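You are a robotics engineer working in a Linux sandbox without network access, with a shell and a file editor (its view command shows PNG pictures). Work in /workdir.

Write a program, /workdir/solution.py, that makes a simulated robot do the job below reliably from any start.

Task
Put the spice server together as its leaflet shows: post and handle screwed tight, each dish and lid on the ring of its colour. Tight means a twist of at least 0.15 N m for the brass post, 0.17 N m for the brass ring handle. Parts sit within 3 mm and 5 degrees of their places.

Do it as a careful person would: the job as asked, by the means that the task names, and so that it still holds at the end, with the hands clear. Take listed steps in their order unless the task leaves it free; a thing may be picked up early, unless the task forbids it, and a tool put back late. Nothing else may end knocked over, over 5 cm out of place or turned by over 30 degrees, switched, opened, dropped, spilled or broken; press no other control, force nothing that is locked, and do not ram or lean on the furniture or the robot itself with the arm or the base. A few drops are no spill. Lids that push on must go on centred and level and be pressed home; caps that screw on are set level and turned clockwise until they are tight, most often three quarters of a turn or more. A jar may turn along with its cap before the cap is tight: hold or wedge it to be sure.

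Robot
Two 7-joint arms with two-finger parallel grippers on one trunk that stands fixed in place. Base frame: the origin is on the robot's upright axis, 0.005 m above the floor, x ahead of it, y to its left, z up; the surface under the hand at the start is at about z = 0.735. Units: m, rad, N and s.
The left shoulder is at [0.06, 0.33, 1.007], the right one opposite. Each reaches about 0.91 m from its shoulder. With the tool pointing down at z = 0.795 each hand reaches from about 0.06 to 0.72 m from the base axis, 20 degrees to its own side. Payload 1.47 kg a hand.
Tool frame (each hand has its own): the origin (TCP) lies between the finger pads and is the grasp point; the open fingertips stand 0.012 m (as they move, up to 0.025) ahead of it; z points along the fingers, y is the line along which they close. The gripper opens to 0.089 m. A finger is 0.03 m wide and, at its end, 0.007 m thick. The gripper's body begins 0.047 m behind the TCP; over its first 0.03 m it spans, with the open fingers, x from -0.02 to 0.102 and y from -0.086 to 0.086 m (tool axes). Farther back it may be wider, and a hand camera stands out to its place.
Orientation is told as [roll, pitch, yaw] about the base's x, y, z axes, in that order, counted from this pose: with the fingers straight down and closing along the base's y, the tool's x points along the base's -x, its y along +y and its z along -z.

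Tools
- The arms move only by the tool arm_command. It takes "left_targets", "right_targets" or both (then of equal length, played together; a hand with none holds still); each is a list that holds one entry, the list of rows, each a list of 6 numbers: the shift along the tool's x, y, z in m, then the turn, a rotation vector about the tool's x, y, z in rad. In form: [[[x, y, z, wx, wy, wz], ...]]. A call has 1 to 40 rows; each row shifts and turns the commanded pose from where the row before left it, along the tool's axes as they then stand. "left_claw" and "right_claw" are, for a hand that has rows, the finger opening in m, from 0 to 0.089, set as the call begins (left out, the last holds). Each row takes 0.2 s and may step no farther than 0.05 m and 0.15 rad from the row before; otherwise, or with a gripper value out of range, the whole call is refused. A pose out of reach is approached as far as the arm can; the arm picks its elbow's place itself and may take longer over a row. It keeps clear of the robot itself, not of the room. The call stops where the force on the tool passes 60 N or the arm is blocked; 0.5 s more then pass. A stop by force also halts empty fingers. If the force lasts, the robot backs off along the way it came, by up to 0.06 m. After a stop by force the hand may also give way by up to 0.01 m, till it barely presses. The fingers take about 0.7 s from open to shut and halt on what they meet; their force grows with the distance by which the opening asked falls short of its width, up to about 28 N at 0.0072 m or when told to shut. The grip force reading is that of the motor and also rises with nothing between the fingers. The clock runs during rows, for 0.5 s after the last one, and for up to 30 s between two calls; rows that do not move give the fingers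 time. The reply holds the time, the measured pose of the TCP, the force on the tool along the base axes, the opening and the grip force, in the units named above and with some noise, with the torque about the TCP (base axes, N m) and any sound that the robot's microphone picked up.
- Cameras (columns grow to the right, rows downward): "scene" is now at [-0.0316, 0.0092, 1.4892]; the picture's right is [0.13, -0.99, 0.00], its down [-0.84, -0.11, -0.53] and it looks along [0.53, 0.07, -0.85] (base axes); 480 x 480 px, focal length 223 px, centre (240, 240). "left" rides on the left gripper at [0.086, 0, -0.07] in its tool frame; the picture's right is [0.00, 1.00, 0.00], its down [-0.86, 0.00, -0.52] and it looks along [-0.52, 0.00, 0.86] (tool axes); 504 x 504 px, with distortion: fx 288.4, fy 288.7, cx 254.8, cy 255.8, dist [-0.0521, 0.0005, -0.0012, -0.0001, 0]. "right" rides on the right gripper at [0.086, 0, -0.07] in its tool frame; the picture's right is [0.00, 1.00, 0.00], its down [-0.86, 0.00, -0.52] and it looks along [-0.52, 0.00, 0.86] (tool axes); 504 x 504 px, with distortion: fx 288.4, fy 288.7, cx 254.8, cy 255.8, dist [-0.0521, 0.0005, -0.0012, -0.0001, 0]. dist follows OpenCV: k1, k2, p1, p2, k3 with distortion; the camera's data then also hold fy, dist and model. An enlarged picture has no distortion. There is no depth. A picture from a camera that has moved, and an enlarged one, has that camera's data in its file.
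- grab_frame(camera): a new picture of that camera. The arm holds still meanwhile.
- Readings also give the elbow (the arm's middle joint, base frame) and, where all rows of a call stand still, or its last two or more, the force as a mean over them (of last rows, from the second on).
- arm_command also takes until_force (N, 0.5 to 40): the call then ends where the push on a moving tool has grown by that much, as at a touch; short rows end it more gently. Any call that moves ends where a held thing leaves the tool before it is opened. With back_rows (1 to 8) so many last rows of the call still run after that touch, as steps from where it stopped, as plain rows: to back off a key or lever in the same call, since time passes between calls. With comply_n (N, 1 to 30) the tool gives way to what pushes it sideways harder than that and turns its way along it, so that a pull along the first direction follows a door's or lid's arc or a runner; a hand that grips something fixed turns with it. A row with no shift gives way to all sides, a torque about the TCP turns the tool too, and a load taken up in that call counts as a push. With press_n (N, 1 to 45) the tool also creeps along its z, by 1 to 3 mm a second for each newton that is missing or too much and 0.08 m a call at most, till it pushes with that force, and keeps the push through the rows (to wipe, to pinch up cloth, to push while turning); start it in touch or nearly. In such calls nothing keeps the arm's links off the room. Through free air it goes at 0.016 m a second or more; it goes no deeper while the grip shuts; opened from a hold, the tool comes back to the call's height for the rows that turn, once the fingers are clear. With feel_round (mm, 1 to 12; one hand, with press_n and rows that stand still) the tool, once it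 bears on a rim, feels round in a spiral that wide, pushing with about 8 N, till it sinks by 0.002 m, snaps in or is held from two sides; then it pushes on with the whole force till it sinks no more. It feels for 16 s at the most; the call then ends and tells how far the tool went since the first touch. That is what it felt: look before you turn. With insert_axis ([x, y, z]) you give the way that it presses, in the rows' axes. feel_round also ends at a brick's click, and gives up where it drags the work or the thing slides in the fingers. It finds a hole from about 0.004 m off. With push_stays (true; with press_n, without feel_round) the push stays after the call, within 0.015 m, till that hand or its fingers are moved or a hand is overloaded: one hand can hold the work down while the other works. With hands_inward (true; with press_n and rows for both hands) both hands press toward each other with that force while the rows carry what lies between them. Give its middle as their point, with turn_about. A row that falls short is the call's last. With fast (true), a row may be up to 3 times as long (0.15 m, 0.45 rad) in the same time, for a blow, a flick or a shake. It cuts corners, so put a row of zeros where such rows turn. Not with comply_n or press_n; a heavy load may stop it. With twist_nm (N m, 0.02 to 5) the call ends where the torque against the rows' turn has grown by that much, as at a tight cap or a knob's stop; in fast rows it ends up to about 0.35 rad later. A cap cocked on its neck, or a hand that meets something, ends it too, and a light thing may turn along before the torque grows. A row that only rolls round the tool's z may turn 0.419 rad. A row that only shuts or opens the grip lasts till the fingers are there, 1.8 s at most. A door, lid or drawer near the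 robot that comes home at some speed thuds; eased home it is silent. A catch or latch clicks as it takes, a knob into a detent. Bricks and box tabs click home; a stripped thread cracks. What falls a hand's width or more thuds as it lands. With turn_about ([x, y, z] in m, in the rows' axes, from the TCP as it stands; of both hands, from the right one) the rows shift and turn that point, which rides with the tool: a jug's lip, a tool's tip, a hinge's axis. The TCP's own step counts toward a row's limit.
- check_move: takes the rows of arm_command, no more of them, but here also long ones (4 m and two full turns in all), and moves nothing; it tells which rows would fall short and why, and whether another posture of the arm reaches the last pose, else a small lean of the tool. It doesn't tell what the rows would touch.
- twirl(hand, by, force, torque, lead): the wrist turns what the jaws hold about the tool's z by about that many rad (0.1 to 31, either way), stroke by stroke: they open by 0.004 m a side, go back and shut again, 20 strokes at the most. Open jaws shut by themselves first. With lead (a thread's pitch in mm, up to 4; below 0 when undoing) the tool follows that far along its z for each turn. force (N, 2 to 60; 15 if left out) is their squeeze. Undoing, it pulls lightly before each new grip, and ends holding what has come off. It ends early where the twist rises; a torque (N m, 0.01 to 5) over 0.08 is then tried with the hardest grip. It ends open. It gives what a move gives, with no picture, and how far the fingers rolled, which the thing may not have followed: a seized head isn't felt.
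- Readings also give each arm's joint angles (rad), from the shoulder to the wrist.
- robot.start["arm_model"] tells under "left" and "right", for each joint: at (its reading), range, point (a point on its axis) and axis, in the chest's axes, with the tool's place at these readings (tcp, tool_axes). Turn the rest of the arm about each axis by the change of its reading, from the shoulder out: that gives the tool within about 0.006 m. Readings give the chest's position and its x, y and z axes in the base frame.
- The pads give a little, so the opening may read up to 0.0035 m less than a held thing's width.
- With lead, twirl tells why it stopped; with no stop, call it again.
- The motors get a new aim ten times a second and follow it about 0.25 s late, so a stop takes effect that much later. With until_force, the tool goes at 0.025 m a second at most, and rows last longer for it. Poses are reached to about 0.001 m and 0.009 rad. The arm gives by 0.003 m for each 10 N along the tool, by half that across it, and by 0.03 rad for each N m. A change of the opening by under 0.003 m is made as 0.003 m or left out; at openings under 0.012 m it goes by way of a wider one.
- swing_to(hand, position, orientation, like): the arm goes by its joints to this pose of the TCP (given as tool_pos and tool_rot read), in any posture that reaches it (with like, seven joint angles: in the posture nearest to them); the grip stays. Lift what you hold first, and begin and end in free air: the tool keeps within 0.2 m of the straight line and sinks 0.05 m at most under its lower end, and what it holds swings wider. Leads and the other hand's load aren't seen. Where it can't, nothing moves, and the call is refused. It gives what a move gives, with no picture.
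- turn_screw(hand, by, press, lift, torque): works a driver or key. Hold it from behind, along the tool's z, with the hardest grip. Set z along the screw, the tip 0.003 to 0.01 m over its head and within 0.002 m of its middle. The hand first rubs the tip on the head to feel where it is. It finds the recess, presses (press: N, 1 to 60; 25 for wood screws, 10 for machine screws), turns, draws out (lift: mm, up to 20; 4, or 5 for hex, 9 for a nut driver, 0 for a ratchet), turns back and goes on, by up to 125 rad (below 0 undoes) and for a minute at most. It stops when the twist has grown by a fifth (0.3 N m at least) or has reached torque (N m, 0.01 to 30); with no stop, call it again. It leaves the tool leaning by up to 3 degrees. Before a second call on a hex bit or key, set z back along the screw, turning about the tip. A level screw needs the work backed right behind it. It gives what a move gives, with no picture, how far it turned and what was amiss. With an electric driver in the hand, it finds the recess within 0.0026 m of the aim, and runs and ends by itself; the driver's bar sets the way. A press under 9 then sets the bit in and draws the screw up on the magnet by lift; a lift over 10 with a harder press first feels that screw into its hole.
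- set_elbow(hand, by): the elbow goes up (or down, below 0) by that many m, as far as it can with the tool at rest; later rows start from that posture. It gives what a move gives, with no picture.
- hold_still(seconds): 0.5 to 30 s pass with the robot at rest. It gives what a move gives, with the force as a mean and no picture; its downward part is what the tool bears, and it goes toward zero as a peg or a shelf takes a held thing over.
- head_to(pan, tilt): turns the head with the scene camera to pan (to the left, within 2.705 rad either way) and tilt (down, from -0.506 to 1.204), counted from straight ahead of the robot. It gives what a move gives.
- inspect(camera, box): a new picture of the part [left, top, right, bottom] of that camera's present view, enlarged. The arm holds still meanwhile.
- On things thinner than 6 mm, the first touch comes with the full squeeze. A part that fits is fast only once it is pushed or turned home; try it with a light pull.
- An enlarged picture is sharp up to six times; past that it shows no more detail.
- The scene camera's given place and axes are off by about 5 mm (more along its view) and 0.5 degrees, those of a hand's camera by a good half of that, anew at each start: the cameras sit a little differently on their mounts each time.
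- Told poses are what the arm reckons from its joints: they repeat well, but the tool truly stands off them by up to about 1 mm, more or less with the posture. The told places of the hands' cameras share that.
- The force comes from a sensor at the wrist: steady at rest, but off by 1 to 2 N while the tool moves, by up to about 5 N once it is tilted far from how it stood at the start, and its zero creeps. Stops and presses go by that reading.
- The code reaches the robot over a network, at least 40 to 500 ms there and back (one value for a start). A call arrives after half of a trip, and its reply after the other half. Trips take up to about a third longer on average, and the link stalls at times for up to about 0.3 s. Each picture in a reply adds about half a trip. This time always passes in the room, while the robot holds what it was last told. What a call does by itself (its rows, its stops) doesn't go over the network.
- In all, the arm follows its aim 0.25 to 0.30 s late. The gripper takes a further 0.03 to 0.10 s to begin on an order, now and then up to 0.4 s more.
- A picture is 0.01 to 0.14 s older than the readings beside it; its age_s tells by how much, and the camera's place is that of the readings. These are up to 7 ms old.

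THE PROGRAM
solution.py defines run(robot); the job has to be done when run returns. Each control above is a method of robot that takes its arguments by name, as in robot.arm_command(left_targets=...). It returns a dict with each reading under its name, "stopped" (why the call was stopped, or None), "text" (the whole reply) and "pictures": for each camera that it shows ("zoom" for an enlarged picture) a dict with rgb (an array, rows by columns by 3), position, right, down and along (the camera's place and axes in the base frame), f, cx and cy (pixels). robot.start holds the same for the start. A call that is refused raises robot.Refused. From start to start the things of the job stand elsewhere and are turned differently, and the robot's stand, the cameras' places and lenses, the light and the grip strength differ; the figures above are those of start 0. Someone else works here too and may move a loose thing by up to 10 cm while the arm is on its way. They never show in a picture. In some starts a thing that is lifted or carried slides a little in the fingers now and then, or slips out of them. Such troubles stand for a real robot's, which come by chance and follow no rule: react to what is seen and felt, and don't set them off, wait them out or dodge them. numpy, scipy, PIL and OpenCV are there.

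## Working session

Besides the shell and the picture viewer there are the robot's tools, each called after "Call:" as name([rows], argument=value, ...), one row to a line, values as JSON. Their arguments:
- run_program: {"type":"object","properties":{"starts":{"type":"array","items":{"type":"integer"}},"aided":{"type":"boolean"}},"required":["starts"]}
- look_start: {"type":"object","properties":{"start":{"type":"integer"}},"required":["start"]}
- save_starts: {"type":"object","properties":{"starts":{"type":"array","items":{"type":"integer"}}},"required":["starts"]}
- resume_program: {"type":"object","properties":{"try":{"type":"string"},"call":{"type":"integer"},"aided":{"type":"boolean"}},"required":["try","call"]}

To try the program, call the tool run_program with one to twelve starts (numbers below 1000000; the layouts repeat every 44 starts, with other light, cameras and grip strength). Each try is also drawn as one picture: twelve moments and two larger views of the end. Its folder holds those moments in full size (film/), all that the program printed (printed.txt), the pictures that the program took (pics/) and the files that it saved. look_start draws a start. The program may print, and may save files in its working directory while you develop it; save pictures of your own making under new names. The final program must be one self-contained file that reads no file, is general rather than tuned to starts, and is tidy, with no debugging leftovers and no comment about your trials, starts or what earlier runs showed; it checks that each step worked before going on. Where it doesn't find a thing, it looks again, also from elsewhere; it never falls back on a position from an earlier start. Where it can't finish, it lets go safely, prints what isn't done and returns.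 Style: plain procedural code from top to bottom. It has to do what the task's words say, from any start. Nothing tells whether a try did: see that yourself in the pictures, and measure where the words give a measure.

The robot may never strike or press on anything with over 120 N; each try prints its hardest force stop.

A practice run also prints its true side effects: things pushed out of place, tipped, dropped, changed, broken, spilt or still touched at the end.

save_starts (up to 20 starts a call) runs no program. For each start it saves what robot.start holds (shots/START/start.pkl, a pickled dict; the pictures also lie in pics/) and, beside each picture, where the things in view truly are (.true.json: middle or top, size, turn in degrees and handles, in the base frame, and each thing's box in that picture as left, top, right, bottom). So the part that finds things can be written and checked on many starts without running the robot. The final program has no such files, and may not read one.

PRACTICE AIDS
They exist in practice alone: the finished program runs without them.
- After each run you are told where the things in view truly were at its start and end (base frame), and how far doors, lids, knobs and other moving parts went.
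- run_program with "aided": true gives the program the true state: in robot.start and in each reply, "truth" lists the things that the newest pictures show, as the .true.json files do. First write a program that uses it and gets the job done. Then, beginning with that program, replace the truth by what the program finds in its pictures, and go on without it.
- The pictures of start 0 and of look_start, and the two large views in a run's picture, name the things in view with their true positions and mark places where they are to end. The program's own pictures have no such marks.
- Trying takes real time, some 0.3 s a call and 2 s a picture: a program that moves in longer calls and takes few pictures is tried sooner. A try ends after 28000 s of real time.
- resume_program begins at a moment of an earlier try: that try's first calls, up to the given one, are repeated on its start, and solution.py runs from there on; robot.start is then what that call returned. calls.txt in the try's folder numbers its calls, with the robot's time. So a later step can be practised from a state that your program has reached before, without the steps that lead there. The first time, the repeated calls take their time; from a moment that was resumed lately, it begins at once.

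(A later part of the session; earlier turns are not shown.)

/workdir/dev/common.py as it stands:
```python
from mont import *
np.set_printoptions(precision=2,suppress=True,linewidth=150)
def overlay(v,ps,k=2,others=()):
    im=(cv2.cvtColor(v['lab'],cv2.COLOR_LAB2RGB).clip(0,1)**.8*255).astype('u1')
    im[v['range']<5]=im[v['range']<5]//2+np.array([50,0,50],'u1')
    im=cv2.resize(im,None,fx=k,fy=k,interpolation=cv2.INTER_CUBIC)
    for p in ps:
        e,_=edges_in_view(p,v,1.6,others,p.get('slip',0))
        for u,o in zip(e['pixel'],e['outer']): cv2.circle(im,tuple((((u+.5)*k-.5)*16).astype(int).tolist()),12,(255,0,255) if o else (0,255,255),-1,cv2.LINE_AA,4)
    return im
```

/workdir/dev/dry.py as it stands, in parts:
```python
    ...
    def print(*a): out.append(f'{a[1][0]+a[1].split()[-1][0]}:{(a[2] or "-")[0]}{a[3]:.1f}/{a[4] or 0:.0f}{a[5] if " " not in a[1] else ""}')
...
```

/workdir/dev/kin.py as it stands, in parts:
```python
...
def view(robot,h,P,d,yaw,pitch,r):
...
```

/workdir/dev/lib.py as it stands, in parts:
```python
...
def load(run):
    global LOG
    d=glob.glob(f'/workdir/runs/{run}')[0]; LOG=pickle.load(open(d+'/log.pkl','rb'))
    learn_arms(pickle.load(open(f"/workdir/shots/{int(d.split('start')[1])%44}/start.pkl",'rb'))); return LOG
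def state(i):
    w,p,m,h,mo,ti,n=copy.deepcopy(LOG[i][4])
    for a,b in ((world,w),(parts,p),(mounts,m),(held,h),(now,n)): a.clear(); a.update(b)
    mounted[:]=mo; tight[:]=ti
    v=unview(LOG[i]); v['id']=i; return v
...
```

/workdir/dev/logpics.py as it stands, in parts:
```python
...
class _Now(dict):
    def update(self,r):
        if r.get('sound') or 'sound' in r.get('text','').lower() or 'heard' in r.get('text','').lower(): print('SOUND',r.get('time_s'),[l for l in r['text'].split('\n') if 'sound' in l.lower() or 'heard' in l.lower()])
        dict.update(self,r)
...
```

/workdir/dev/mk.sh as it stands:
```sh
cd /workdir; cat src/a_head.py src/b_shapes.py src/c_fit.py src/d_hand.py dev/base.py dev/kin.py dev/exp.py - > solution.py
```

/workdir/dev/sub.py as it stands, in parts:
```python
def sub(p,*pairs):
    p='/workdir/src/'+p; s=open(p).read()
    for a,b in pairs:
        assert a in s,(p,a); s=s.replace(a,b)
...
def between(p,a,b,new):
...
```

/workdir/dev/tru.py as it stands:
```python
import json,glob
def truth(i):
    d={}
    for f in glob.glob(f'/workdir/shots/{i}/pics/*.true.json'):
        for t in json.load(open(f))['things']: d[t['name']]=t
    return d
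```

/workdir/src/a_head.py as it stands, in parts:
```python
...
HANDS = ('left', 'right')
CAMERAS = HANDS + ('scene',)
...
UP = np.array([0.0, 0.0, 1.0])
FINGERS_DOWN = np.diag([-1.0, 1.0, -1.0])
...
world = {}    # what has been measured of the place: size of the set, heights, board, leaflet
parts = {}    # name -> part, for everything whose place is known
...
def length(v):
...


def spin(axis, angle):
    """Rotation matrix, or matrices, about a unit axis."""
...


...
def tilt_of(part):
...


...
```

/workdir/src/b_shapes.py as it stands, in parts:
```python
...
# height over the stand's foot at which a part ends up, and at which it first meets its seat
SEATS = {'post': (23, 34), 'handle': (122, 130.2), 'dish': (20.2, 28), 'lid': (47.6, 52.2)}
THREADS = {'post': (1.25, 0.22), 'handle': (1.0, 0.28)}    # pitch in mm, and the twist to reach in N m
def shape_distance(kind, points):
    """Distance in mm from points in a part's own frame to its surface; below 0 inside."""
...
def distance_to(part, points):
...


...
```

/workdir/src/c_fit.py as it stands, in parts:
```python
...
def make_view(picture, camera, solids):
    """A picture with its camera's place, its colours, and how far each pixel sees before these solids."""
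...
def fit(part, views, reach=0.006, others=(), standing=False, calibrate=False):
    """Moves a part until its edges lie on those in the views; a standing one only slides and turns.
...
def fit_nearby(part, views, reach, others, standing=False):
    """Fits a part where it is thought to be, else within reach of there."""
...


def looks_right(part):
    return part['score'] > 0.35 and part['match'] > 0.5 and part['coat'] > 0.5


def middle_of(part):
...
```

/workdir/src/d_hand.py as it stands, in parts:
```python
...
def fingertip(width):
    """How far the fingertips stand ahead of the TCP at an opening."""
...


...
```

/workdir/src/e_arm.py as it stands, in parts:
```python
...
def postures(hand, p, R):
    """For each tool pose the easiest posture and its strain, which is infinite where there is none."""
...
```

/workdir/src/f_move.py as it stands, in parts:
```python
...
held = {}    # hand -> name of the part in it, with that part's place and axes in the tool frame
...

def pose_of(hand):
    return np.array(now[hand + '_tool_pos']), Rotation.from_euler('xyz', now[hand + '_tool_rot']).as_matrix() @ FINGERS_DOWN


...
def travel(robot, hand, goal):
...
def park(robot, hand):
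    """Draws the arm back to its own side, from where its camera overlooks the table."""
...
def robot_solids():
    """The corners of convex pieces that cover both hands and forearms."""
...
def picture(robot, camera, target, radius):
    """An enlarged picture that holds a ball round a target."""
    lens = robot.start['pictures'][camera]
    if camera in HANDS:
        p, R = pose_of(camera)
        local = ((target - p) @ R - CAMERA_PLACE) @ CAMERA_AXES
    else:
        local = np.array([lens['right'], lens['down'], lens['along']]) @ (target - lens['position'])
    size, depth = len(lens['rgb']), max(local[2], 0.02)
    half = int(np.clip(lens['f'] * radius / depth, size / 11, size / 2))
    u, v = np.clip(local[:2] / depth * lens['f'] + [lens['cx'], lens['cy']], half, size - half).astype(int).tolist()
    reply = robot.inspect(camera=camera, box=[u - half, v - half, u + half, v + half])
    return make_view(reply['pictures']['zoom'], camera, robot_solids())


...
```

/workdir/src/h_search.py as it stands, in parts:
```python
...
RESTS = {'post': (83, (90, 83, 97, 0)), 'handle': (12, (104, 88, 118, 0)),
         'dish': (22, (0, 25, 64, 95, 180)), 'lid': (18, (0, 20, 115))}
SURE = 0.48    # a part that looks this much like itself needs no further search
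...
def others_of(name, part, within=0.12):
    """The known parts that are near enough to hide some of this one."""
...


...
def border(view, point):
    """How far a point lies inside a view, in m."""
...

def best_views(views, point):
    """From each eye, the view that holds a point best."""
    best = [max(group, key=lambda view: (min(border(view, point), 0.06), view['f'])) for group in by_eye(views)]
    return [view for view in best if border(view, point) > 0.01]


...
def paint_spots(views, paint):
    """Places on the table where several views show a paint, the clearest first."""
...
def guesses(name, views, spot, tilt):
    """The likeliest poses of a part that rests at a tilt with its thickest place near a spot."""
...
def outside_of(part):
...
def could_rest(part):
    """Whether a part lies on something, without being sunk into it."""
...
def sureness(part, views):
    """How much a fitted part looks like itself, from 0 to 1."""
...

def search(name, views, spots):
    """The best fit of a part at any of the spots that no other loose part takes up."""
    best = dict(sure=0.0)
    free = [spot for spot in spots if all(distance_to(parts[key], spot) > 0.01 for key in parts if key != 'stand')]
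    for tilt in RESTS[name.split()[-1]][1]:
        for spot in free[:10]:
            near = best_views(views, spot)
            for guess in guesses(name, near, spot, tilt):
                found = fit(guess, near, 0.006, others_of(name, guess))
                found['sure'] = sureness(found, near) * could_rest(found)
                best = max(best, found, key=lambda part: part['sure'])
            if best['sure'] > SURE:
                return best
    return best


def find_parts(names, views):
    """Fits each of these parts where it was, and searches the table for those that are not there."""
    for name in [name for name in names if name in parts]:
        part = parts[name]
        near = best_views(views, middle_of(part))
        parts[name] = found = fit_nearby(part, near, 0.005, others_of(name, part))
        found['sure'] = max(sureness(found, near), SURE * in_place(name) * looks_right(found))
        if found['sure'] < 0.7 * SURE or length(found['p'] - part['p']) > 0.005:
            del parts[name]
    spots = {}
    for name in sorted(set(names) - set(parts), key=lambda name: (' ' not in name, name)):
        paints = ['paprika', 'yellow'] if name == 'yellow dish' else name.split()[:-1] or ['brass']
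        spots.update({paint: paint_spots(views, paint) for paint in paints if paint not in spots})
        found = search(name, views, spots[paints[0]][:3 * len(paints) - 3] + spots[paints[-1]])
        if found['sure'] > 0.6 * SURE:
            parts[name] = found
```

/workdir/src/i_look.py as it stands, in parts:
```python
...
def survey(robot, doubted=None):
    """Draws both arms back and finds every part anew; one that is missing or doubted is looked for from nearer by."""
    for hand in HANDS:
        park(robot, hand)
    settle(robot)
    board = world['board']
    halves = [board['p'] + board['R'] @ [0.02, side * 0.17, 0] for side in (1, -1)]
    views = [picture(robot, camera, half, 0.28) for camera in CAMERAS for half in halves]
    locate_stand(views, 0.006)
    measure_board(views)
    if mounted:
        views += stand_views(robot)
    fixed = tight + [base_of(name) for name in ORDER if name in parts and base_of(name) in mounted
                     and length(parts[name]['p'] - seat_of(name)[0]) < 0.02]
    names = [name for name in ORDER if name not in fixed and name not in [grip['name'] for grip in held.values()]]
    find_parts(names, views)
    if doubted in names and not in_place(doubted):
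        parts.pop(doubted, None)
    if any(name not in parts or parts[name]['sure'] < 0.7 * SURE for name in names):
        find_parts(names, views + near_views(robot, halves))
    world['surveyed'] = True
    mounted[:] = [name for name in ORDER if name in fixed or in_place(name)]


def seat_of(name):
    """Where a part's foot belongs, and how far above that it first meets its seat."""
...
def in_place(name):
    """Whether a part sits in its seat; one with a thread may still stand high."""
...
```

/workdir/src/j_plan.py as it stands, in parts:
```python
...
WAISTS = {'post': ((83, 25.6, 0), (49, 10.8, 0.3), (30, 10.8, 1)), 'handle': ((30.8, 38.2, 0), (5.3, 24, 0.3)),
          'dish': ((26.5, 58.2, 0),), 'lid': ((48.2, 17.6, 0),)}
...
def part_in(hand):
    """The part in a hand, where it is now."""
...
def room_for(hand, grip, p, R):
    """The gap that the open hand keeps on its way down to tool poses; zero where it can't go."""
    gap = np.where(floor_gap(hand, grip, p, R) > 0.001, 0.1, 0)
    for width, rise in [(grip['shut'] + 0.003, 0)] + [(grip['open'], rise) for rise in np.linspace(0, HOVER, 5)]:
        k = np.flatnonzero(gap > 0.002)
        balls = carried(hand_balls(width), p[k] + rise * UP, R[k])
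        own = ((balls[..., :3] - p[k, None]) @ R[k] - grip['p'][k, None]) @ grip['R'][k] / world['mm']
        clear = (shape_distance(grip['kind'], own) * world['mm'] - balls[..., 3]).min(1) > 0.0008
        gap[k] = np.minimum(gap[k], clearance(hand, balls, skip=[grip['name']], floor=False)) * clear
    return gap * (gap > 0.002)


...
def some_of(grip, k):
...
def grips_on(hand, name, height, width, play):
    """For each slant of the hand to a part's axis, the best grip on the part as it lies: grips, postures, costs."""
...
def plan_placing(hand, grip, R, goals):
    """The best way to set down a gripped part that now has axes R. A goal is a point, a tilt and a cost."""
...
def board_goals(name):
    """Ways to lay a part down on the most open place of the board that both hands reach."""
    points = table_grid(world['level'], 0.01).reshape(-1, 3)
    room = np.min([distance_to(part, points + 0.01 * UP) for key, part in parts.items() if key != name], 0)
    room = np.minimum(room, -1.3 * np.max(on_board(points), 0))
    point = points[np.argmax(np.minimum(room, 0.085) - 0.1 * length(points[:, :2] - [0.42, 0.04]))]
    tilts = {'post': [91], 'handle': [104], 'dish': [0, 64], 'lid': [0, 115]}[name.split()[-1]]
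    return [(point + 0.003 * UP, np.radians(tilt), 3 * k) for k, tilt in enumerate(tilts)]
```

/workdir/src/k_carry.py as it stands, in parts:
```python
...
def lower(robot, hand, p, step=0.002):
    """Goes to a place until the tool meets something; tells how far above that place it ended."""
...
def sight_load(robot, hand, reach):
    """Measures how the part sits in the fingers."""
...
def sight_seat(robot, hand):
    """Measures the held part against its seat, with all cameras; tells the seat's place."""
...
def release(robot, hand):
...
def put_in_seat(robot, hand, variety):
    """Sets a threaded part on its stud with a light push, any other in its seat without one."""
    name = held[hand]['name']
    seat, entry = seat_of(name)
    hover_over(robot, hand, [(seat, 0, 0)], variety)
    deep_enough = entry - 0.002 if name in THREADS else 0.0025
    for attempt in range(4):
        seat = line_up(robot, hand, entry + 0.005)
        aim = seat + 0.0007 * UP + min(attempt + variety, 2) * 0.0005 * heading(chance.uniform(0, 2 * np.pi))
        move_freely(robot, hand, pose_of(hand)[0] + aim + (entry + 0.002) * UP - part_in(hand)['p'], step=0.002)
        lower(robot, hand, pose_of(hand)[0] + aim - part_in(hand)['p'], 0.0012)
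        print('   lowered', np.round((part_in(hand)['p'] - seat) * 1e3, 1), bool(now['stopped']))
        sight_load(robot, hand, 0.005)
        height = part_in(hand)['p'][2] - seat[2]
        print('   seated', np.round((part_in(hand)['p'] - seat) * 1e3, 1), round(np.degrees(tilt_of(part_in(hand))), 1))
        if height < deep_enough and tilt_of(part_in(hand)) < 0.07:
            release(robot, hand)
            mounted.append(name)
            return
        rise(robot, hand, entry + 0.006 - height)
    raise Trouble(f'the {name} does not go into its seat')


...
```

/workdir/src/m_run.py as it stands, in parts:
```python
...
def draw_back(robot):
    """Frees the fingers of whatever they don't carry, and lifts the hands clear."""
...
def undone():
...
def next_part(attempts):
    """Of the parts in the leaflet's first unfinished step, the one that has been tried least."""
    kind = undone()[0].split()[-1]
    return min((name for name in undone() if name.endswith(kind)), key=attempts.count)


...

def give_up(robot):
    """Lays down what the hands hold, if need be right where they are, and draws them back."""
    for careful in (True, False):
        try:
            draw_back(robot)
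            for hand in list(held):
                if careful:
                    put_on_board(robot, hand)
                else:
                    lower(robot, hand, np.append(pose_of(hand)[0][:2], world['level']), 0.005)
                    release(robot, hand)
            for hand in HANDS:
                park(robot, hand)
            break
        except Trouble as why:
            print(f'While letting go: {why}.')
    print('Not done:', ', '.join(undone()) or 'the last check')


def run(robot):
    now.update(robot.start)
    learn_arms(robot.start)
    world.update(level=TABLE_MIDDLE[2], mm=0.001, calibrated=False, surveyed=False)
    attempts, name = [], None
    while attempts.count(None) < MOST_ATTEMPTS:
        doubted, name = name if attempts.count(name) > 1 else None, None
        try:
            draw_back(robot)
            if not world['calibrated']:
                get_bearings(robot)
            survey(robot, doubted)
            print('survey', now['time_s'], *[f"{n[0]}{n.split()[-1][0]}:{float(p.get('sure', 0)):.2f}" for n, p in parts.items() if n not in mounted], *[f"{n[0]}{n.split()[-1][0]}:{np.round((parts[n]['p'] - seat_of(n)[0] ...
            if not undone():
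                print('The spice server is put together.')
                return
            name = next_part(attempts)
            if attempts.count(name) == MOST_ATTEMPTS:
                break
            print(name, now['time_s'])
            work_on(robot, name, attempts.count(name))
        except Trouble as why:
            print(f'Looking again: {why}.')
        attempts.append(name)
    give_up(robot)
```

```bash
cd /workdir && cat > /tmp/e.py <<'EOF'
exec(open('dev/sub.py').read())
sub('b_shapes.py',("'lid': (47.6, 52.2)","'lid': (46.4, 52.2)"))
sub('c_fit.py',("return part['score'] > 0.35 and part['match'] > 0.5 and part['coat'] > 0.5","return part['score'] > 0.35 and part['match'] * (0.4 + part['coat']) > 0.55"))
sub('j_plan.py',("clear = (shape_distance(grip['kind'], own) * world['mm'] - balls[..., 3]).min(1) > 0.0008\n","clear = hand in held or (shape_distance(grip['kind'], own) * world['mm'] - balls[..., 3]).min(1) > 0.0008\n"))
sub('f_move.py',("    return make_view(reply['pictures']['zoom'], camera, robot_solids())",
"""    loads = [outside_of(part_in(hand)) for hand in held if length(part_in(hand)['p'] - target) > 0.15]
    return make_view(reply['pictures']['zoom'], camera, robot_solids() + loads)"""))
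sub('h_search.py',("(min(border(view, point), 0.06), view['f'])","(min(round(border(view, point), 2), 0.05), view['f'])"))
between('h_search.py','def search(',None,'''def look_closer(robot, name, part, views):
    """Fits a part again in enlarged pictures, which join the views."""
    middle = middle_of(part)
    if all(length(view.get('close_on', 0) - middle) > 0.02 for view in views):
        views += [dict(picture(robot, camera, middle, 0.08), close_on=middle) for camera in CAMERAS]
    near = best_views(views, middle)
    found = fit(part, near, 0.004, others_of(name, part))
    print('    closer', name, np.round(middle_of(found) * 1e3), round(np.degrees(tilt_of(found))), *np.round([part['sure'], sureness(found, near), found['score'], found['match'], found['coat'], found['seen']], 2), could_rest(found), near[-1]['id'])
    return dict(found, sure=sureness(found, near) * could_rest(found))


def search(robot, name, views, spots):
    """The best fit of a part at any of the spots that no other loose part takes up."""
    best = dict(sure=0.0)
    free = [spot for spot in spots if all(distance_to(parts[key], spot) > 0.01 for key in parts if key != 'stand')]
    for tilt, spot in product(RESTS[name.split()[-1]][1], free[:10]):
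        near = best_views(views, spot)
        for guess in guesses(name, near, spot, tilt):
            found = fit(guess, near, 0.006, others_of(name, guess))
            found['sure'] = sureness(found, near) * could_rest(found)
            if found['sure'] > 0.4 * SURE:
                best = max(best, look_closer(robot, name, found, views), key=lambda part: part['sure'])
        if best['sure'] > SURE:
            break
    return best


def find_parts(robot, names, views):
    """Fits each of these parts where it was, and searches the table for those that are not there."""
    for name in [name for name in names if name in parts]:
        part = parts[name]
        near = best_views(views, middle_of(part))
        parts[name] = found = fit_nearby(part, near, 0.005, others_of(name, part))
        found['sure'] = max(sureness(found, near), SURE * in_place(name) * looks_right(found))
        if found['sure'] < 0.7 * SURE or length(found['p'] - part['p']) > 0.005:
            del parts[name]
    spots = {}
    for name in sorted(set(names) - set(parts), key=lambda name: (' ' not in name, name)):
        paints = ['paprika', 'yellow'] if name == 'yellow dish' else name.split()[:-1] or ['brass']
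        spots.update({paint: paint_spots(views, paint) for paint in paints if paint not in spots})
        found = search(robot, name, views, spots[paints[0]][:3 * len(paints) - 3] + spots[paints[-1]])
        if found['sure'] > 0.6 * SURE:
            parts[name] = found


''')
sub('i_look.py',("find_parts(names, views)","find_parts(robot, names, views)"),("find_parts(names, views + near","find_parts(robot, names, views + near"))
sub('j_plan.py',("'dish': [0, 64], 'lid': [0, 115]}","'dish': [0, 64, 20], 'lid': [0, 115, 25]}"))
sub('k_carry.py',("        sight_load(robot, hand, 0.005)\n        height","        seat = sight_seat(robot, hand)\n        height"))
sub('m_run.py',('''    """Of the parts in the leaflet's first unfinished step, the one that has been tried least."""
    kind = undone()[0].split()[-1]
    return min((name for name in undone() if name.endswith(kind)), key=attempts.count)''',
'''    """Of the parts in the leaflet's first unfinished step the one in hand, else the one that has been tried least."""
    kind = undone()[0].split()[-1]
    return min((name for name in undone() if name.endswith(kind)),
               key=lambda name: (name not in names_held(), attempts.count(name)))'''))
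between('m_run.py','def give_up(','def run(','''def lay_down(robot, hand):
    """Lowers the held part onto the open board with the fingers down, whichever way up it then is."""
    point = board_goals(held[hand]['name'])[0][0]
    q, strain = postures(hand, np.tile(point + 0.16 * UP, (12, 1)), spin(UP, np.arange(12) * np.pi / 6) @ FINGERS_DOWN)
    travel(robot, hand, q[np.argmin(strain)])
    lower(robot, hand, point, 0.004)
    release(robot, hand)


def give_up(robot):
    """Puts what the hands hold on the board, and draws them back."""
    for put_down in (put_on_board, lay_down):
        try:
            draw_back(robot)
            for hand in list(held):
                put_down(robot, hand)
            for hand in HANDS:
                park(robot, hand)
            break
        except Trouble as why:
            print(f'While letting go: {why}.')
    print('Not done:', ', '.join(undone()) or 'the last check')


''')
sub('f_move.py',("def pose_of(hand):","def names_held():\n    return [grip['name'] for grip in held.values()]\n\n\ndef pose_of(hand):"))
sub('i_look.py',("name not in fixed and name not in [grip['name'] for grip in held.values()]]","name not in fixed + names_held()]"))
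EOF
python3 /tmp/e.py && cat dev/dry.py dev/stats.py
```

```text
exec(open('/workdir/dev/lib.py').read())
def setup(s):
    reset(); tight.clear(); held.clear()
    st=pickle.load(open(f'/workdir/shots/{s}/start.pkl','rb')); now.update(st); learn_arms(st)
    T={}
    for k in (132,88,44,0): T.update(truth(s+k))
    t=T[NAMES['stand']]; world.update(mm=t['size'][0]/200,level=t['foot_top_z'][0],surveyed=True)
    parts['stand']=dict(kind='stand',p=np.array([*t['centre'][:2],world['level']]),R=spin(UP,np.radians(t['yaw']+30)))
    t=T[NAMES['board']]; R=spin(UP,np.radians(t['yaw']+90)); b=world['board']=dict(p=np.array([*t['centre'][:2],world['level']]),R=R,half=np.array(t['size'][1::-1])/2)
    t=T.get('spice server leaflet')
    if t: y=np.radians(t['yaw']+90); world['leaflet']=dict(p=np.array([*t['centre'][:2],world['level']])-.093*heading(y),R=leaning(y+np.pi,np.radians(70)))
    else: world['leaflet']=dict(p=b['p']+R[:,0]*(b['half'][0]+.07),R=leaning(bearing(R[:,0])+np.pi,np.radians(70)))
    rng=np.random.default_rng(s)
    for n in ORDER:
        t=T.get(NAMES[n])
        if not t: continue
        c=np.array(t['centre']); k=np.argmax(on_board(c)); tw=bearing(R[:,0])+[0,np.pi,np.pi/2,-np.pi/2][k] if ' ' in n else np.radians(t['yaw'])-np.pi/2
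        p=new_part(n,np.zeros(3),leaning(tw,np.radians(t['tilt']))); p['p']=c-middle_of(p); parts[n]=p
    for h in HANDS: park(None,h)
def put(h,q):
    p,R,_,_=forward(h,q[None]); now[h+'_tool_pos']=p[0]; now[h+'_tool_rot']=Rotation.from_matrix(R[0]@FINGERS_DOWN).as_euler('xyz'); now[h+'_joint angles']=q
_travel=travel
def travel(r,h,q): put(h,q)
def set_fingers(r,h,w): now[h+"_width"]=w
def print0(*a): pass
if __name__=='__main__':
  _p=print
  for s in map(int,sys.argv[1:]):
    setup(s); out=[]; t=time.time()
    def print(*a): out.append(f'{a[1][0]+a[1].split()[-1][0]}:{(a[2] or "-")[0]}{a[3]:.1f}/{a[4] or 0:.0f}{a[5] if " " not in a[1] else ""}')
    for n in ORDER:
        if n in parts:
            if not plan_transfer(n,[(seat_of(n)[0],0,0)],0): plan_transfer(n,board_goals(n),0)
        parts[n]=new_part(n,seat_of(n)[0],np.eye(3))
    _p(s,round(time.time()-t),*out,flush=True)
import sys,re,glob
for d in sorted(glob.glob(f'/workdir/runs/{sys.argv[1]}*')):
    print('==',d.split('/')[-1]); L=open(d+'/log.txt').read().split('\n'); last=[l for l in L if l.startswith('survey')][-1:]
    for l in L:
        l=re.sub(r'\s+',' ',l).strip(); n=[float(x) for x in re.findall(r'-?\d+\.?\d*',l)]
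        if l.startswith('refit'):
            if n[0]<.5 or n[1]<.62 or n[2]<.5 or max(map(abs,n[4:7]))>2.6 or n[7]>4: print('  ',l)
        elif l.startswith('seated'):
            if max(map(abs,n[:2]))>1.7 or n[3]>2.5: print('  ',l)
        elif l.startswith(('Looking','SOUND','ELSE','While','Not done','width','found')): print('  ',l[:150])
        elif l.startswith('screwed'): print('  ',l)
    print('  ',re.sub(r'\s+',' ',*last) if last else '')
```

```bash
cd /workdir && grep -v "turn \|turned" runs/024_start220/log.txt | cut -c1-170 | head -90
```

```text
survey 63.0 ss:0.00 bd:0.49 bl:0.61 gd:0.54 gl:0.63 yd:0.62 yl:0.67 hh:0.68 pp:0.76
post 63.0
  plan post left 3.49 65.0 (27, 41)
    refit post 0.89 0.89 0.9 1.0 [0.4 0.6 0. ] 0.2 17
    refit post 0.89 0.88 0.9 1.0 [ 0.  0. -0.] 0.0 17
    refit post 0.84 0.85 0.9 1.0 [-0.2 -0.1 -0.4] 0.1 18
    refit post 0.86 0.86 0.9 2.0 [0.2 0.  0.2] 0.1 18
    refit post 0.86 0.89 0.93 0.7 [-1.   0.2  0.1] 0.4 19
    refit stand 0.91 0.9 0.88 2.18 [-0.3 -0.5  0. ] 0.0 22
    refit post 0.91 0.89 0.98 2.39 [-2.7 -5.3 -1.1] 3.3 22
   line up [-2.  -4.5 42.2] 3.1
    refit stand 0.91 0.89 0.86 2.13 [0.2 0.4 0. ] 0.1 25
    refit post 0.87 0.88 0.98 2.4 [0.1 0.7 0.3] 0.1 25
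   line up [-0.4 -0.7  0.7] 0.4
   lowered [-0.5  0.7  5.1] True
    refit post 0.86 0.86 0.98 0.68 [-0.1  0.   0.6] 0.3 26
   seated [-0.6  0.7  5.7] 0.4
    refit post 0.9 0.91 0.96 1.0 [ 0.8 -0.4 -1. ] 0.4 27
  strokes left 5.445427266222309 0.0
    refit post 0.87 0.86 0.97 2.78 [-0.  -0.2  0.2] 0.2 30
   screwed [-0.  -0.2  0.2] 26.6 0
survey 277.5 ss:0.00 bd:0.49 bl:0.66 gd:0.49 gl:0.63 yd:0.61 yl:0.67 hh:0.70 pp:[-0.  -0.2  0.2]0.1
handle 277.5
  plan handle None inf None None
  plan handle left 1.24 -65.0 (26, 40)
    refit handle 1.0 0.99 0.92 1.0 [-0.8  0.4  0.3] 0.9 40
    refit handle 1.0 0.99 0.92 1.0 [-0. -0. -0.] 0.0 40
    refit handle 0.99 0.96 0.96 1.0 [0.1 0.  0. ] 0.3 41
    refit handle 1.0 0.98 0.94 2.0 [-0.1 -0.  -0. ] 0.1 41
    refit handle 0.95 0.94 0.87 0.44 [0.2 0.1 0.3] 0.3 42
survey 334.0 ss:0.00 bd:0.49 bl:0.68 gd:0.50 gl:0.64 yd:0.62 yl:0.68 hh:0.74 pp:[-0.  -0.2  0.2]0.1
handle 334.0
  plan handle None inf None None
  plan handle right 1.07 91.0 (26, 40)
    refit handle 0.99 0.97 0.97 1.0 [-0.5  0.1 -0.3] 0.3 52
    refit handle 0.99 0.97 0.97 1.0 [-0. -0.  0.] 0.1 52
    refit handle 1.0 0.98 0.98 1.0 [ 0.1 -0.   0. ] 0.2 53
    refit handle 1.0 0.98 0.97 2.0 [-0.  0. -0.] 0.1 53
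    refit handle 0.95 0.95 0.95 0.74 [ 0.2 -0.6 -0.3] 0.5 54
survey 403.0 ss:0.00 bd:0.52 bl:0.57 gd:0.45 gl:0.64 yd:0.51 yl:0.64 hh:0.57 pp:[-0.  -0.2  0.2]0.1
handle 403.0
  plan handle left 5.12 91.0 (41, 55)
    refit handle 1.0 0.98 0.98 1.0 [-1.3  0.6  0.3] 1.0 68
    refit handle 1.0 0.98 0.98 1.0 [-0.  0.  0.] 0.1 68
    refit handle 1.0 0.98 0.98 1.0 [-0.1  0.2 -0.1] 0.3 69
    refit handle 1.0 0.98 0.98 2.0 [ 0.  -0.1  0.1] 0.1 69
    refit handle 0.99 0.99 0.98 0.85 [-0.3 -0.5  0.2] 0.5 70
    refit stand 0.89 0.88 0.86 1.25 [-0.8 -0.5  0. ] 0.1 73
    refit post 0.84 0.84 0.97 2.16 [-0.1  0.1  0. ] 0.0 73
    refit handle 0.94 0.92 0.93 2.27 [-0.9 -3.3 -0.6] 6.4 73
   line up [-0.2 -2.9 45.2] 6.3
    refit stand 0.88 0.88 0.87 1.74 [0.4 0.4 0. ] 0.0 76
    refit post 0.85 0.85 0.97 2.47 [-0.1  0.1  0. ] 0.0 76
    refit handle 0.93 0.91 0.95 2.3 [0.3 0.1 0.1] 0.2 76
   line up [-0.6 -0.8 -0.2] 0.2
   lowered [0.9 0.4 3.5] True
    refit handle 1.0 0.98 0.95 0.84 [-0.4  0.2  0.2] 0.2 77
   seated [0.5 0.7 3.7] 0.5
    refit handle 0.99 0.97 0.98 1.0 [0.6 0.7 0.7] 0.4 78
  strokes left 5.445427266222309 0.0
    refit handle 0.9 0.89 0.96 2.6 [-0.3 -0.1  0.1] 5.5 81
   screwed [-0.3 -0.1  0.1] 24.2 0
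survey 602.6 ss:0.00 bd:0.48 bl:0.67 gd:0.48 gl:0.63 yd:0.60 yl:0.66 pp:[-0.1  0.1  0. ]0.0 hh:[-0.3 -0.1  0.1]0.3
yellow dish 602.6
  plan yellow dish right 0.36 13.0 (62, 76)
    refit yellow dish 0.9 0.96 0.93 1.0 [0.  0.6 0.4] 0.3 91
    refit yellow dish 0.9 0.96 0.93 1.0 [-0.  0. -0.] 0.0 91
    refit yellow dish 0.79 0.91 0.92 1.0 [ 0.1  0.1 -0.1] 0.2 92
    refit yellow dish 0.84 0.93 0.93 2.0 [-0.1 -0.1  0. ] 0.1 92
    refit yellow dish 0.71 0.62 0.96 0.65 [ 1.2 -1.3 -2.2] 2.4 93
    refit stand 0.88 0.88 0.86 1.68 [ 0.5 -0.6 -0. ] 0.0 96
    refit yellow dish 0.76 0.72 0.9 1.15 [-1.   2.9  2.2] 5.0 96
   line up [-1.5  3.6 48.8] 4.8
    refit stand 0.88 0.88 0.87 1.52 [-0.2  0.5 -0. ] 0.0 99
    refit yellow dish 0.61 0.64 0.91 1.13 [-0.7 -0.2 -1. ] 0.9 99
   line up [-0.  -0.  -0.9] 0.9
   lowered [-0.   0.3  4.5] True
    refit yellow dish 0.77 0.63 0.96 0.64 [-0.5 -0.8 -1.2] 0.7 100
   seated [-0.5 -0.5  3.4] 1.0
    refit stand 0.88 0.89 0.87 1.53 [ 0.4 -0.4 -0. ] 0.0 103
    refit yellow dish 0.69 0.71 0.9 1.12 [ 0.7 -0.   1.5] 0.3 103
   line up [-0.   0.1  2.5] 0.8
   lowered [-0.8 -0.2  0.6] False
    refit yellow dish 0.65 0.87 0.97 0.62 [ 0.5 -0.6  0.1] 2.3 104
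   seated [-0.  -0.7  0.8] 2.6
survey 675.7 ss:0.00 bd:0.48 bl:0.66 gd:0.49 gl:0.62 yl:0.67 pp:[-0.1  0.1  0. ]0.0 hh:[-0.3 -0.1  0.1]0.3 yd:[-0.6 -0.6 -0.7]0.1
green dish 675.7
  plan green dish left 0.39 13.0 (62, 76)
    refit green dish 0.95 0.98 0.92 1.0 [0.  0.8 0.6] 0.9 114
    refit green dish 0.95 0.98 0.92 1.0 [-0. -0. -0.] 0.1 114
```

```bash
cd /workdir && cat > /tmp/a.py <<'EOF'
exec(open('/workdir/dev/lib.py').read())
for r in ('024_start220','024_start222','024_start227'):
    L=load(r); last=None; print(r); name=None
    for i,e in enumerate(L):
        w,p,m,h,mo,ti,n=e[4]
        for hand,g in h.items():
            if last is not None and np.allclose(last,g['p']): continue
            last=g['p']; hh=min(WAISTS[g['kind']],key=lambda x:abs(x[1]*w['mm']-g['shut']))[0]
            c=g['p']+g['R'][:,2]*hh*w['mm']
            if g['name']!=name: name=g['name']; print('\n',name,end=' ')
            print(f"[{c[0]*1e3:.1f} {c[1]*1e3:.1f} {(fingertip(g['shut'])-c[2])*1e3:.1f}|{np.degrees(g['R'][1,2]):.1f} {np.degrees(np.arctan2(g['R'][0,2],-g['R'][2,2])):.1f}]",end=' ')
    print()
EOF
python3 /tmp/a.py
```

```text
024_start220

 post [12.2 0.2 4.6|-0.2 64.7] [12.8 0.1 5.6|-0.3 64.3] [12.1 -0.5 4.4|-0.0 60.9] [12.1 -0.2 4.9|-0.1 61.1] 
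 handle [-9.5 0.4 5.6|-0.2 -64.9] [6.2 -0.5 7.3|-0.3 90.5] [11.9 -0.5 3.4|0.0 90.9] [11.9 0.3 3.8|0.5 90.7] [11.1 -0.1 4.1|2.2 84.7] [11.2 -0.2 4.3|2.2 84.7] 
 yellow dish [0.6 -0.0 11.7|-0.1 13.0] [-0.7 0.2 9.7|-2.5 13.2] [0.6 -0.2 11.5|2.3 12.0] [0.2 -0.5 10.6|2.5 13.0] [-0.7 -0.3 9.6|2.5 13.7] [0.1 0.1 11.0|2.3 13.5] 
 green dish [-0.4 0.3 11.5|0.2 13.2] [-0.9 0.1 10.8|0.1 13.7] [-0.0 -0.0 11.7|0.1 13.3] [0.3 -0.0 11.7|0.2 13.4] 
 blue dish [0.3 0.5 12.6|0.4 -13.2] [0.4 -0.1 12.3|0.3 -13.3] [0.7 -0.2 13.2|0.2 -13.5] [1.0 0.2 13.0|0.3 -13.6] 
 yellow lid [0.2 -0.1 11.4|-0.1 13.2] [-0.1 -0.4 11.1|-0.1 13.0] [1.0 -0.2 11.5|-0.0 13.1] [1.1 -0.2 11.1|-0.1 13.2] 
 green lid [-0.3 -0.0 12.3|-0.2 0.4] [0.1 0.2 12.5|0.2 -0.2] [-0.4 -0.0 12.6|-0.3 0.6] [0.1 0.0 12.5|-0.3 0.5] [-0.3 -0.2 12.7|-0.3 0.6] 
 blue lid [0.0 0.7 7.8|-0.0 -26.5] [0.0 -0.1 7.3|0.0 -26.1] [0.9 0.1 8.0|-0.2 -26.3] [1.0 0.4 8.5|-0.1 -25.7] 
024_start222

 post [6.3 0.1 8.0|-0.0 78.3] [8.0 -0.2 9.2|-0.2 77.6] [6.9 0.3 7.9|-0.2 77.7] [7.0 0.0 8.3|-0.1 77.8] 
 handle [-12.4 -0.8 2.8|-0.1 -64.7] [-11.8 -0.3 2.0|0.6 -64.4] [-11.6 -0.4 1.0|1.6 -56.2] [-11.9 -0.2 2.0|1.7 -56.5] [-11.9 -0.1 1.8|1.6 -56.3] [-12.3 -0.3 2.1|1.7 -56.8] [-11.8 0.3 2.0|1.7 -56.4] 
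 yellow dish [0.1 0.5 12.1|-0.0 13.1] [-0.5 -0.2 11.1|0.3 13.9] [-0.1 0.1 11.6|0.1 13.6] [0.1 0.2 11.4|0.1 13.5] 
 green dish [0.5 -0.0 11.7|-0.1 -12.9] [0.1 -0.5 11.1|-0.4 -12.6] [0.5 -0.5 12.5|-0.4 -12.9] [0.3 -0.1 11.8|-0.4 -12.8] 
 blue dish [0.1 -1.0 13.2|-0.1 -13.3] [-0.5 -0.4 13.2|-0.1 -13.4] [-0.0 -0.4 13.3|-0.3 -13.4] [0.1 -0.5 13.6|-0.3 -13.5] 
 green lid [0.3 -0.2 7.8|0.2 -0.2] [0.5 0.1 8.0|0.3 -0.7] [0.8 0.2 7.8|-0.3 0.0] [0.6 -0.2 7.8|-0.4 -0.4] 
 blue lid [0.3 -0.4 7.5|0.1 13.0] [0.4 -0.1 6.8|0.3 12.9] [0.3 -0.1 7.1|-0.3 12.6] [1.1 0.2 7.6|0.1 13.2] 
 yellow lid [0.0 0.6 8.2|-0.1 12.9] [-0.2 -0.5 7.3|-0.3 12.8] [0.2 -0.3 7.7|0.2 13.1] [-0.1 -0.2 8.0|0.1 13.3] 
024_start227

 post [-9.1 -0.5 5.2|-0.1 -52.3] [-9.2 -0.4 4.9|0.2 -52.5] [-9.3 -0.0 4.4|0.3 -52.5] [-8.4 -0.2 5.8|0.3 -51.4] 
 handle [-10.3 0.1 3.7|0.3 -77.9] [-11.2 0.2 3.2|-0.1 -64.9] [-10.8 -0.3 3.2|-0.6 -64.6] [-11.7 -1.1 2.0|-0.4 -65.3] [-11.3 -1.1 2.1|-0.5 -65.1] 
 yellow dish [-0.3 0.3 11.9|0.0 -13.2] [-0.4 -0.0 11.6|0.3 -13.1] [-0.5 -0.3 11.6|0.0 -13.1] [-0.5 -0.1 11.4|-0.0 -12.9] 
 green dish [-0.3 0.3 11.5|-0.4 77.9] [0.1 -0.5 11.5|-0.4 78.9] [0.2 -0.4 11.7|-0.3 78.9] [0.5 -0.4 12.0|-0.4 79.2] [0.7 -0.0 12.2|-0.4 79.2] 
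 blue dish [-0.0 0.4 12.5|0.2 13.0] [-0.5 -0.4 12.2|0.2 13.4] [0.6 -0.1 12.9|0.4 13.5] [0.5 -0.2 12.7|0.3 13.3] 
 yellow lid [-0.6 0.0 8.6|0.4 -0.3] [-0.3 0.0 8.4|0.7 -1.0] [-0.4 0.2 8.1|0.4 -0.5] [-0.9 -0.0 8.1|0.4 -0.8] 
 green lid [-0.9 0.6 7.9|-0.4 13.2] [-1.2 -0.2 7.8|-0.4 13.0] [-0.4 1.0 7.6|0.9 13.4] 
```

```bash
cd /workdir && cat > dev/why.py <<'EOF'
def why(name):
    print(name, 'tilt',round(np.degrees(tilt_of(parts[name])),1),'low',round(1e3*(outside_of(parts[name])[:,2].min()-world['level']),1),np.round(parts[name]['p'],3),'stand',np.round(parts['stand']['p'],3),'mm',world['mm'])
    for (height,width,price),hand in product(WAISTS[parts[name]['kind']],HANDS):
        grips,hov,costs=grips_on(hand,name,height,width,0.014); out=[]
        for k in range(len(costs)):
            g=some_of(grips,k); c=g['p']+g['R'][:,2]*height*world['mm']
            out.append(f"{np.degrees(np.arctan2(g['R'][0,2],-g['R'][2,2])):.0f}({c[0]*1e3:.0f},{(fingertip(g['shut'])-c[2])*1e3:.0f}):{costs[k]:.1f}+{plan_placing(hand,g,parts[name]['R'],[(seat_of(name)[0],0,0)])[1].min():.1f}")
        print(' ',height,hand,*out)
EOF
cat > /tmp/a.py <<'EOF'
exec(open('/workdir/dev/lib.py').read()); exec(open('/workdir/dev/why.py').read())
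load('024_start220')
for i,j in ((40,39),(52,51),(68,67)):
    state(i); P=copy.deepcopy(parts); state(j); parts.update(P); world['surveyed']=True; why('handle')
state(17); P=copy.deepcopy(parts); state(16); parts.update(P); world['surveyed']=True; why('post')
EOF
python3 /tmp/a.py
```

```text
handle tilt 86.5 low -13.0 [0.69 0.07 0.75] stand [0.53 0.04 0.75] mm 0.0010668159042028329
  30.8 left
  30.8 right
  5.3 left -65(-9,6):0.7+inf -52(-9,6):1.1+inf 65(9,6):2.4+inf 78(0,8):0.8+inf
  5.3 right -65(-9,6):1.1+inf -52(-9,6):0.8+inf 65(9,6):2.6+inf
handle tilt 103.6 low -0.6 [ 0.33 -0.04  0.76] stand [0.53 0.04 0.75] mm 0.0010668159042028329
  30.8 left
  30.8 right
  5.3 left -104(-6,8):0.9+inf -91(-6,8):0.7+inf -78(-9,5):0.9+inf -65(-9,6):1.1+inf 78(9,5):0.9+inf 91(6,8):0.7+inf 104(6,8):0.9+inf
  5.3 right -104(-6,8):0.9+inf -91(-6,8):0.7+inf -78(-9,5):1.1+inf -65(-9,6):1.1+inf 78(9,5):0.9+inf 91(6,8):0.7+inf 104(6,8):0.9+inf
handle tilt 103.5 low -1.3 [ 0.34 -0.02  0.76] stand [0.53 0.04 0.75] mm 0.0010668159042028329
  30.8 left
  30.8 right -104(12,3):1.9+inf -91(-12,3):1.7+2.9 91(12,3):1.7+2.4 104(12,3):1.9+inf
  5.3 left
  5.3 right -104(-6,8):0.8+inf -91(-6,8):0.7+inf -78(-9,5):0.9+inf -65(-9,6):1.0+inf -52(-9,6):1.1+inf 65(9,6):2.5+inf 78(9,5):0.9+inf 91(6,8):0.7+inf 104(6,8):0.8+inf
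post tilt 90.8 low -0.9 [ 0.6  -0.1   0.76] stand [0.53 0.04 0.75] mm 0.0010668159042028329
  83 left -104(10,4):4.6+inf -91(9,6):2.5+inf -78(-10,4):2.9+inf -65(-12,3):3.2+0.1 -52(-12,3):3.3+0.1 52(12,3):4.8+0.1 65(12,3):3.2+0.1 78(10,4):2.9+0.7 91(9,6):2.8+2.2
  83 right -104(10,4):3.2+inf -91(9,6):2.5+inf -78(-10,4):2.8+inf -65(-12,3):3.5+0.2 -52(-12,3):4.0+0.1 52(12,3):5.4+0.1 65(12,3):3.5+0.2 78(10,4):3.2+0.8 91(9,6):3.4+2.3
  49 left -104(0,8):2.7+inf -91(-6,8):1.2+inf -78(-6,8):1.1+inf -65(-6,8):1.1+inf -52(-6,8):1.3+inf -39(-9,5):1.9+inf 52(6,8):2.8+inf 65(6,8):2.6+inf 78(6,8):1.1+inf 91(6,8):1.2+inf 104(-0,8):2.8+inf
  49 right -104(0,8):1.6+inf -91(-6,8):1.2+inf -78(-6,8):1.1+inf -65(-6,8):1.1+inf -52(-6,8):1.4+inf -39(-9,5):2.0+inf 52(6,8):2.9+inf 65(6,8):2.6+inf 78(6,8):1.1+inf 91(6,8):1.2+inf 104(-0,8):1.7+inf
  30 left -104(9,6):2.3+inf -91(6,8):0.9+inf -78(9,6):1.2+inf -52(-10,4):1.4+inf -39(-6,8):1.4+inf 52(10,4):2.9+inf 78(-9,6):1.2+inf 91(-6,8):0.9+inf 104(-9,6):2.6+inf
  30 right -104(6,8):1.1+inf -91(6,8):0.9+inf -78(9,6):1.2+inf -52(-10,4):1.5+inf -39(-6,8):1.5+inf 52(10,4):3.0+inf 78(-9,6):1.2+inf 91(-6,8):0.9+inf 104(-6,8):1.2+inf
```

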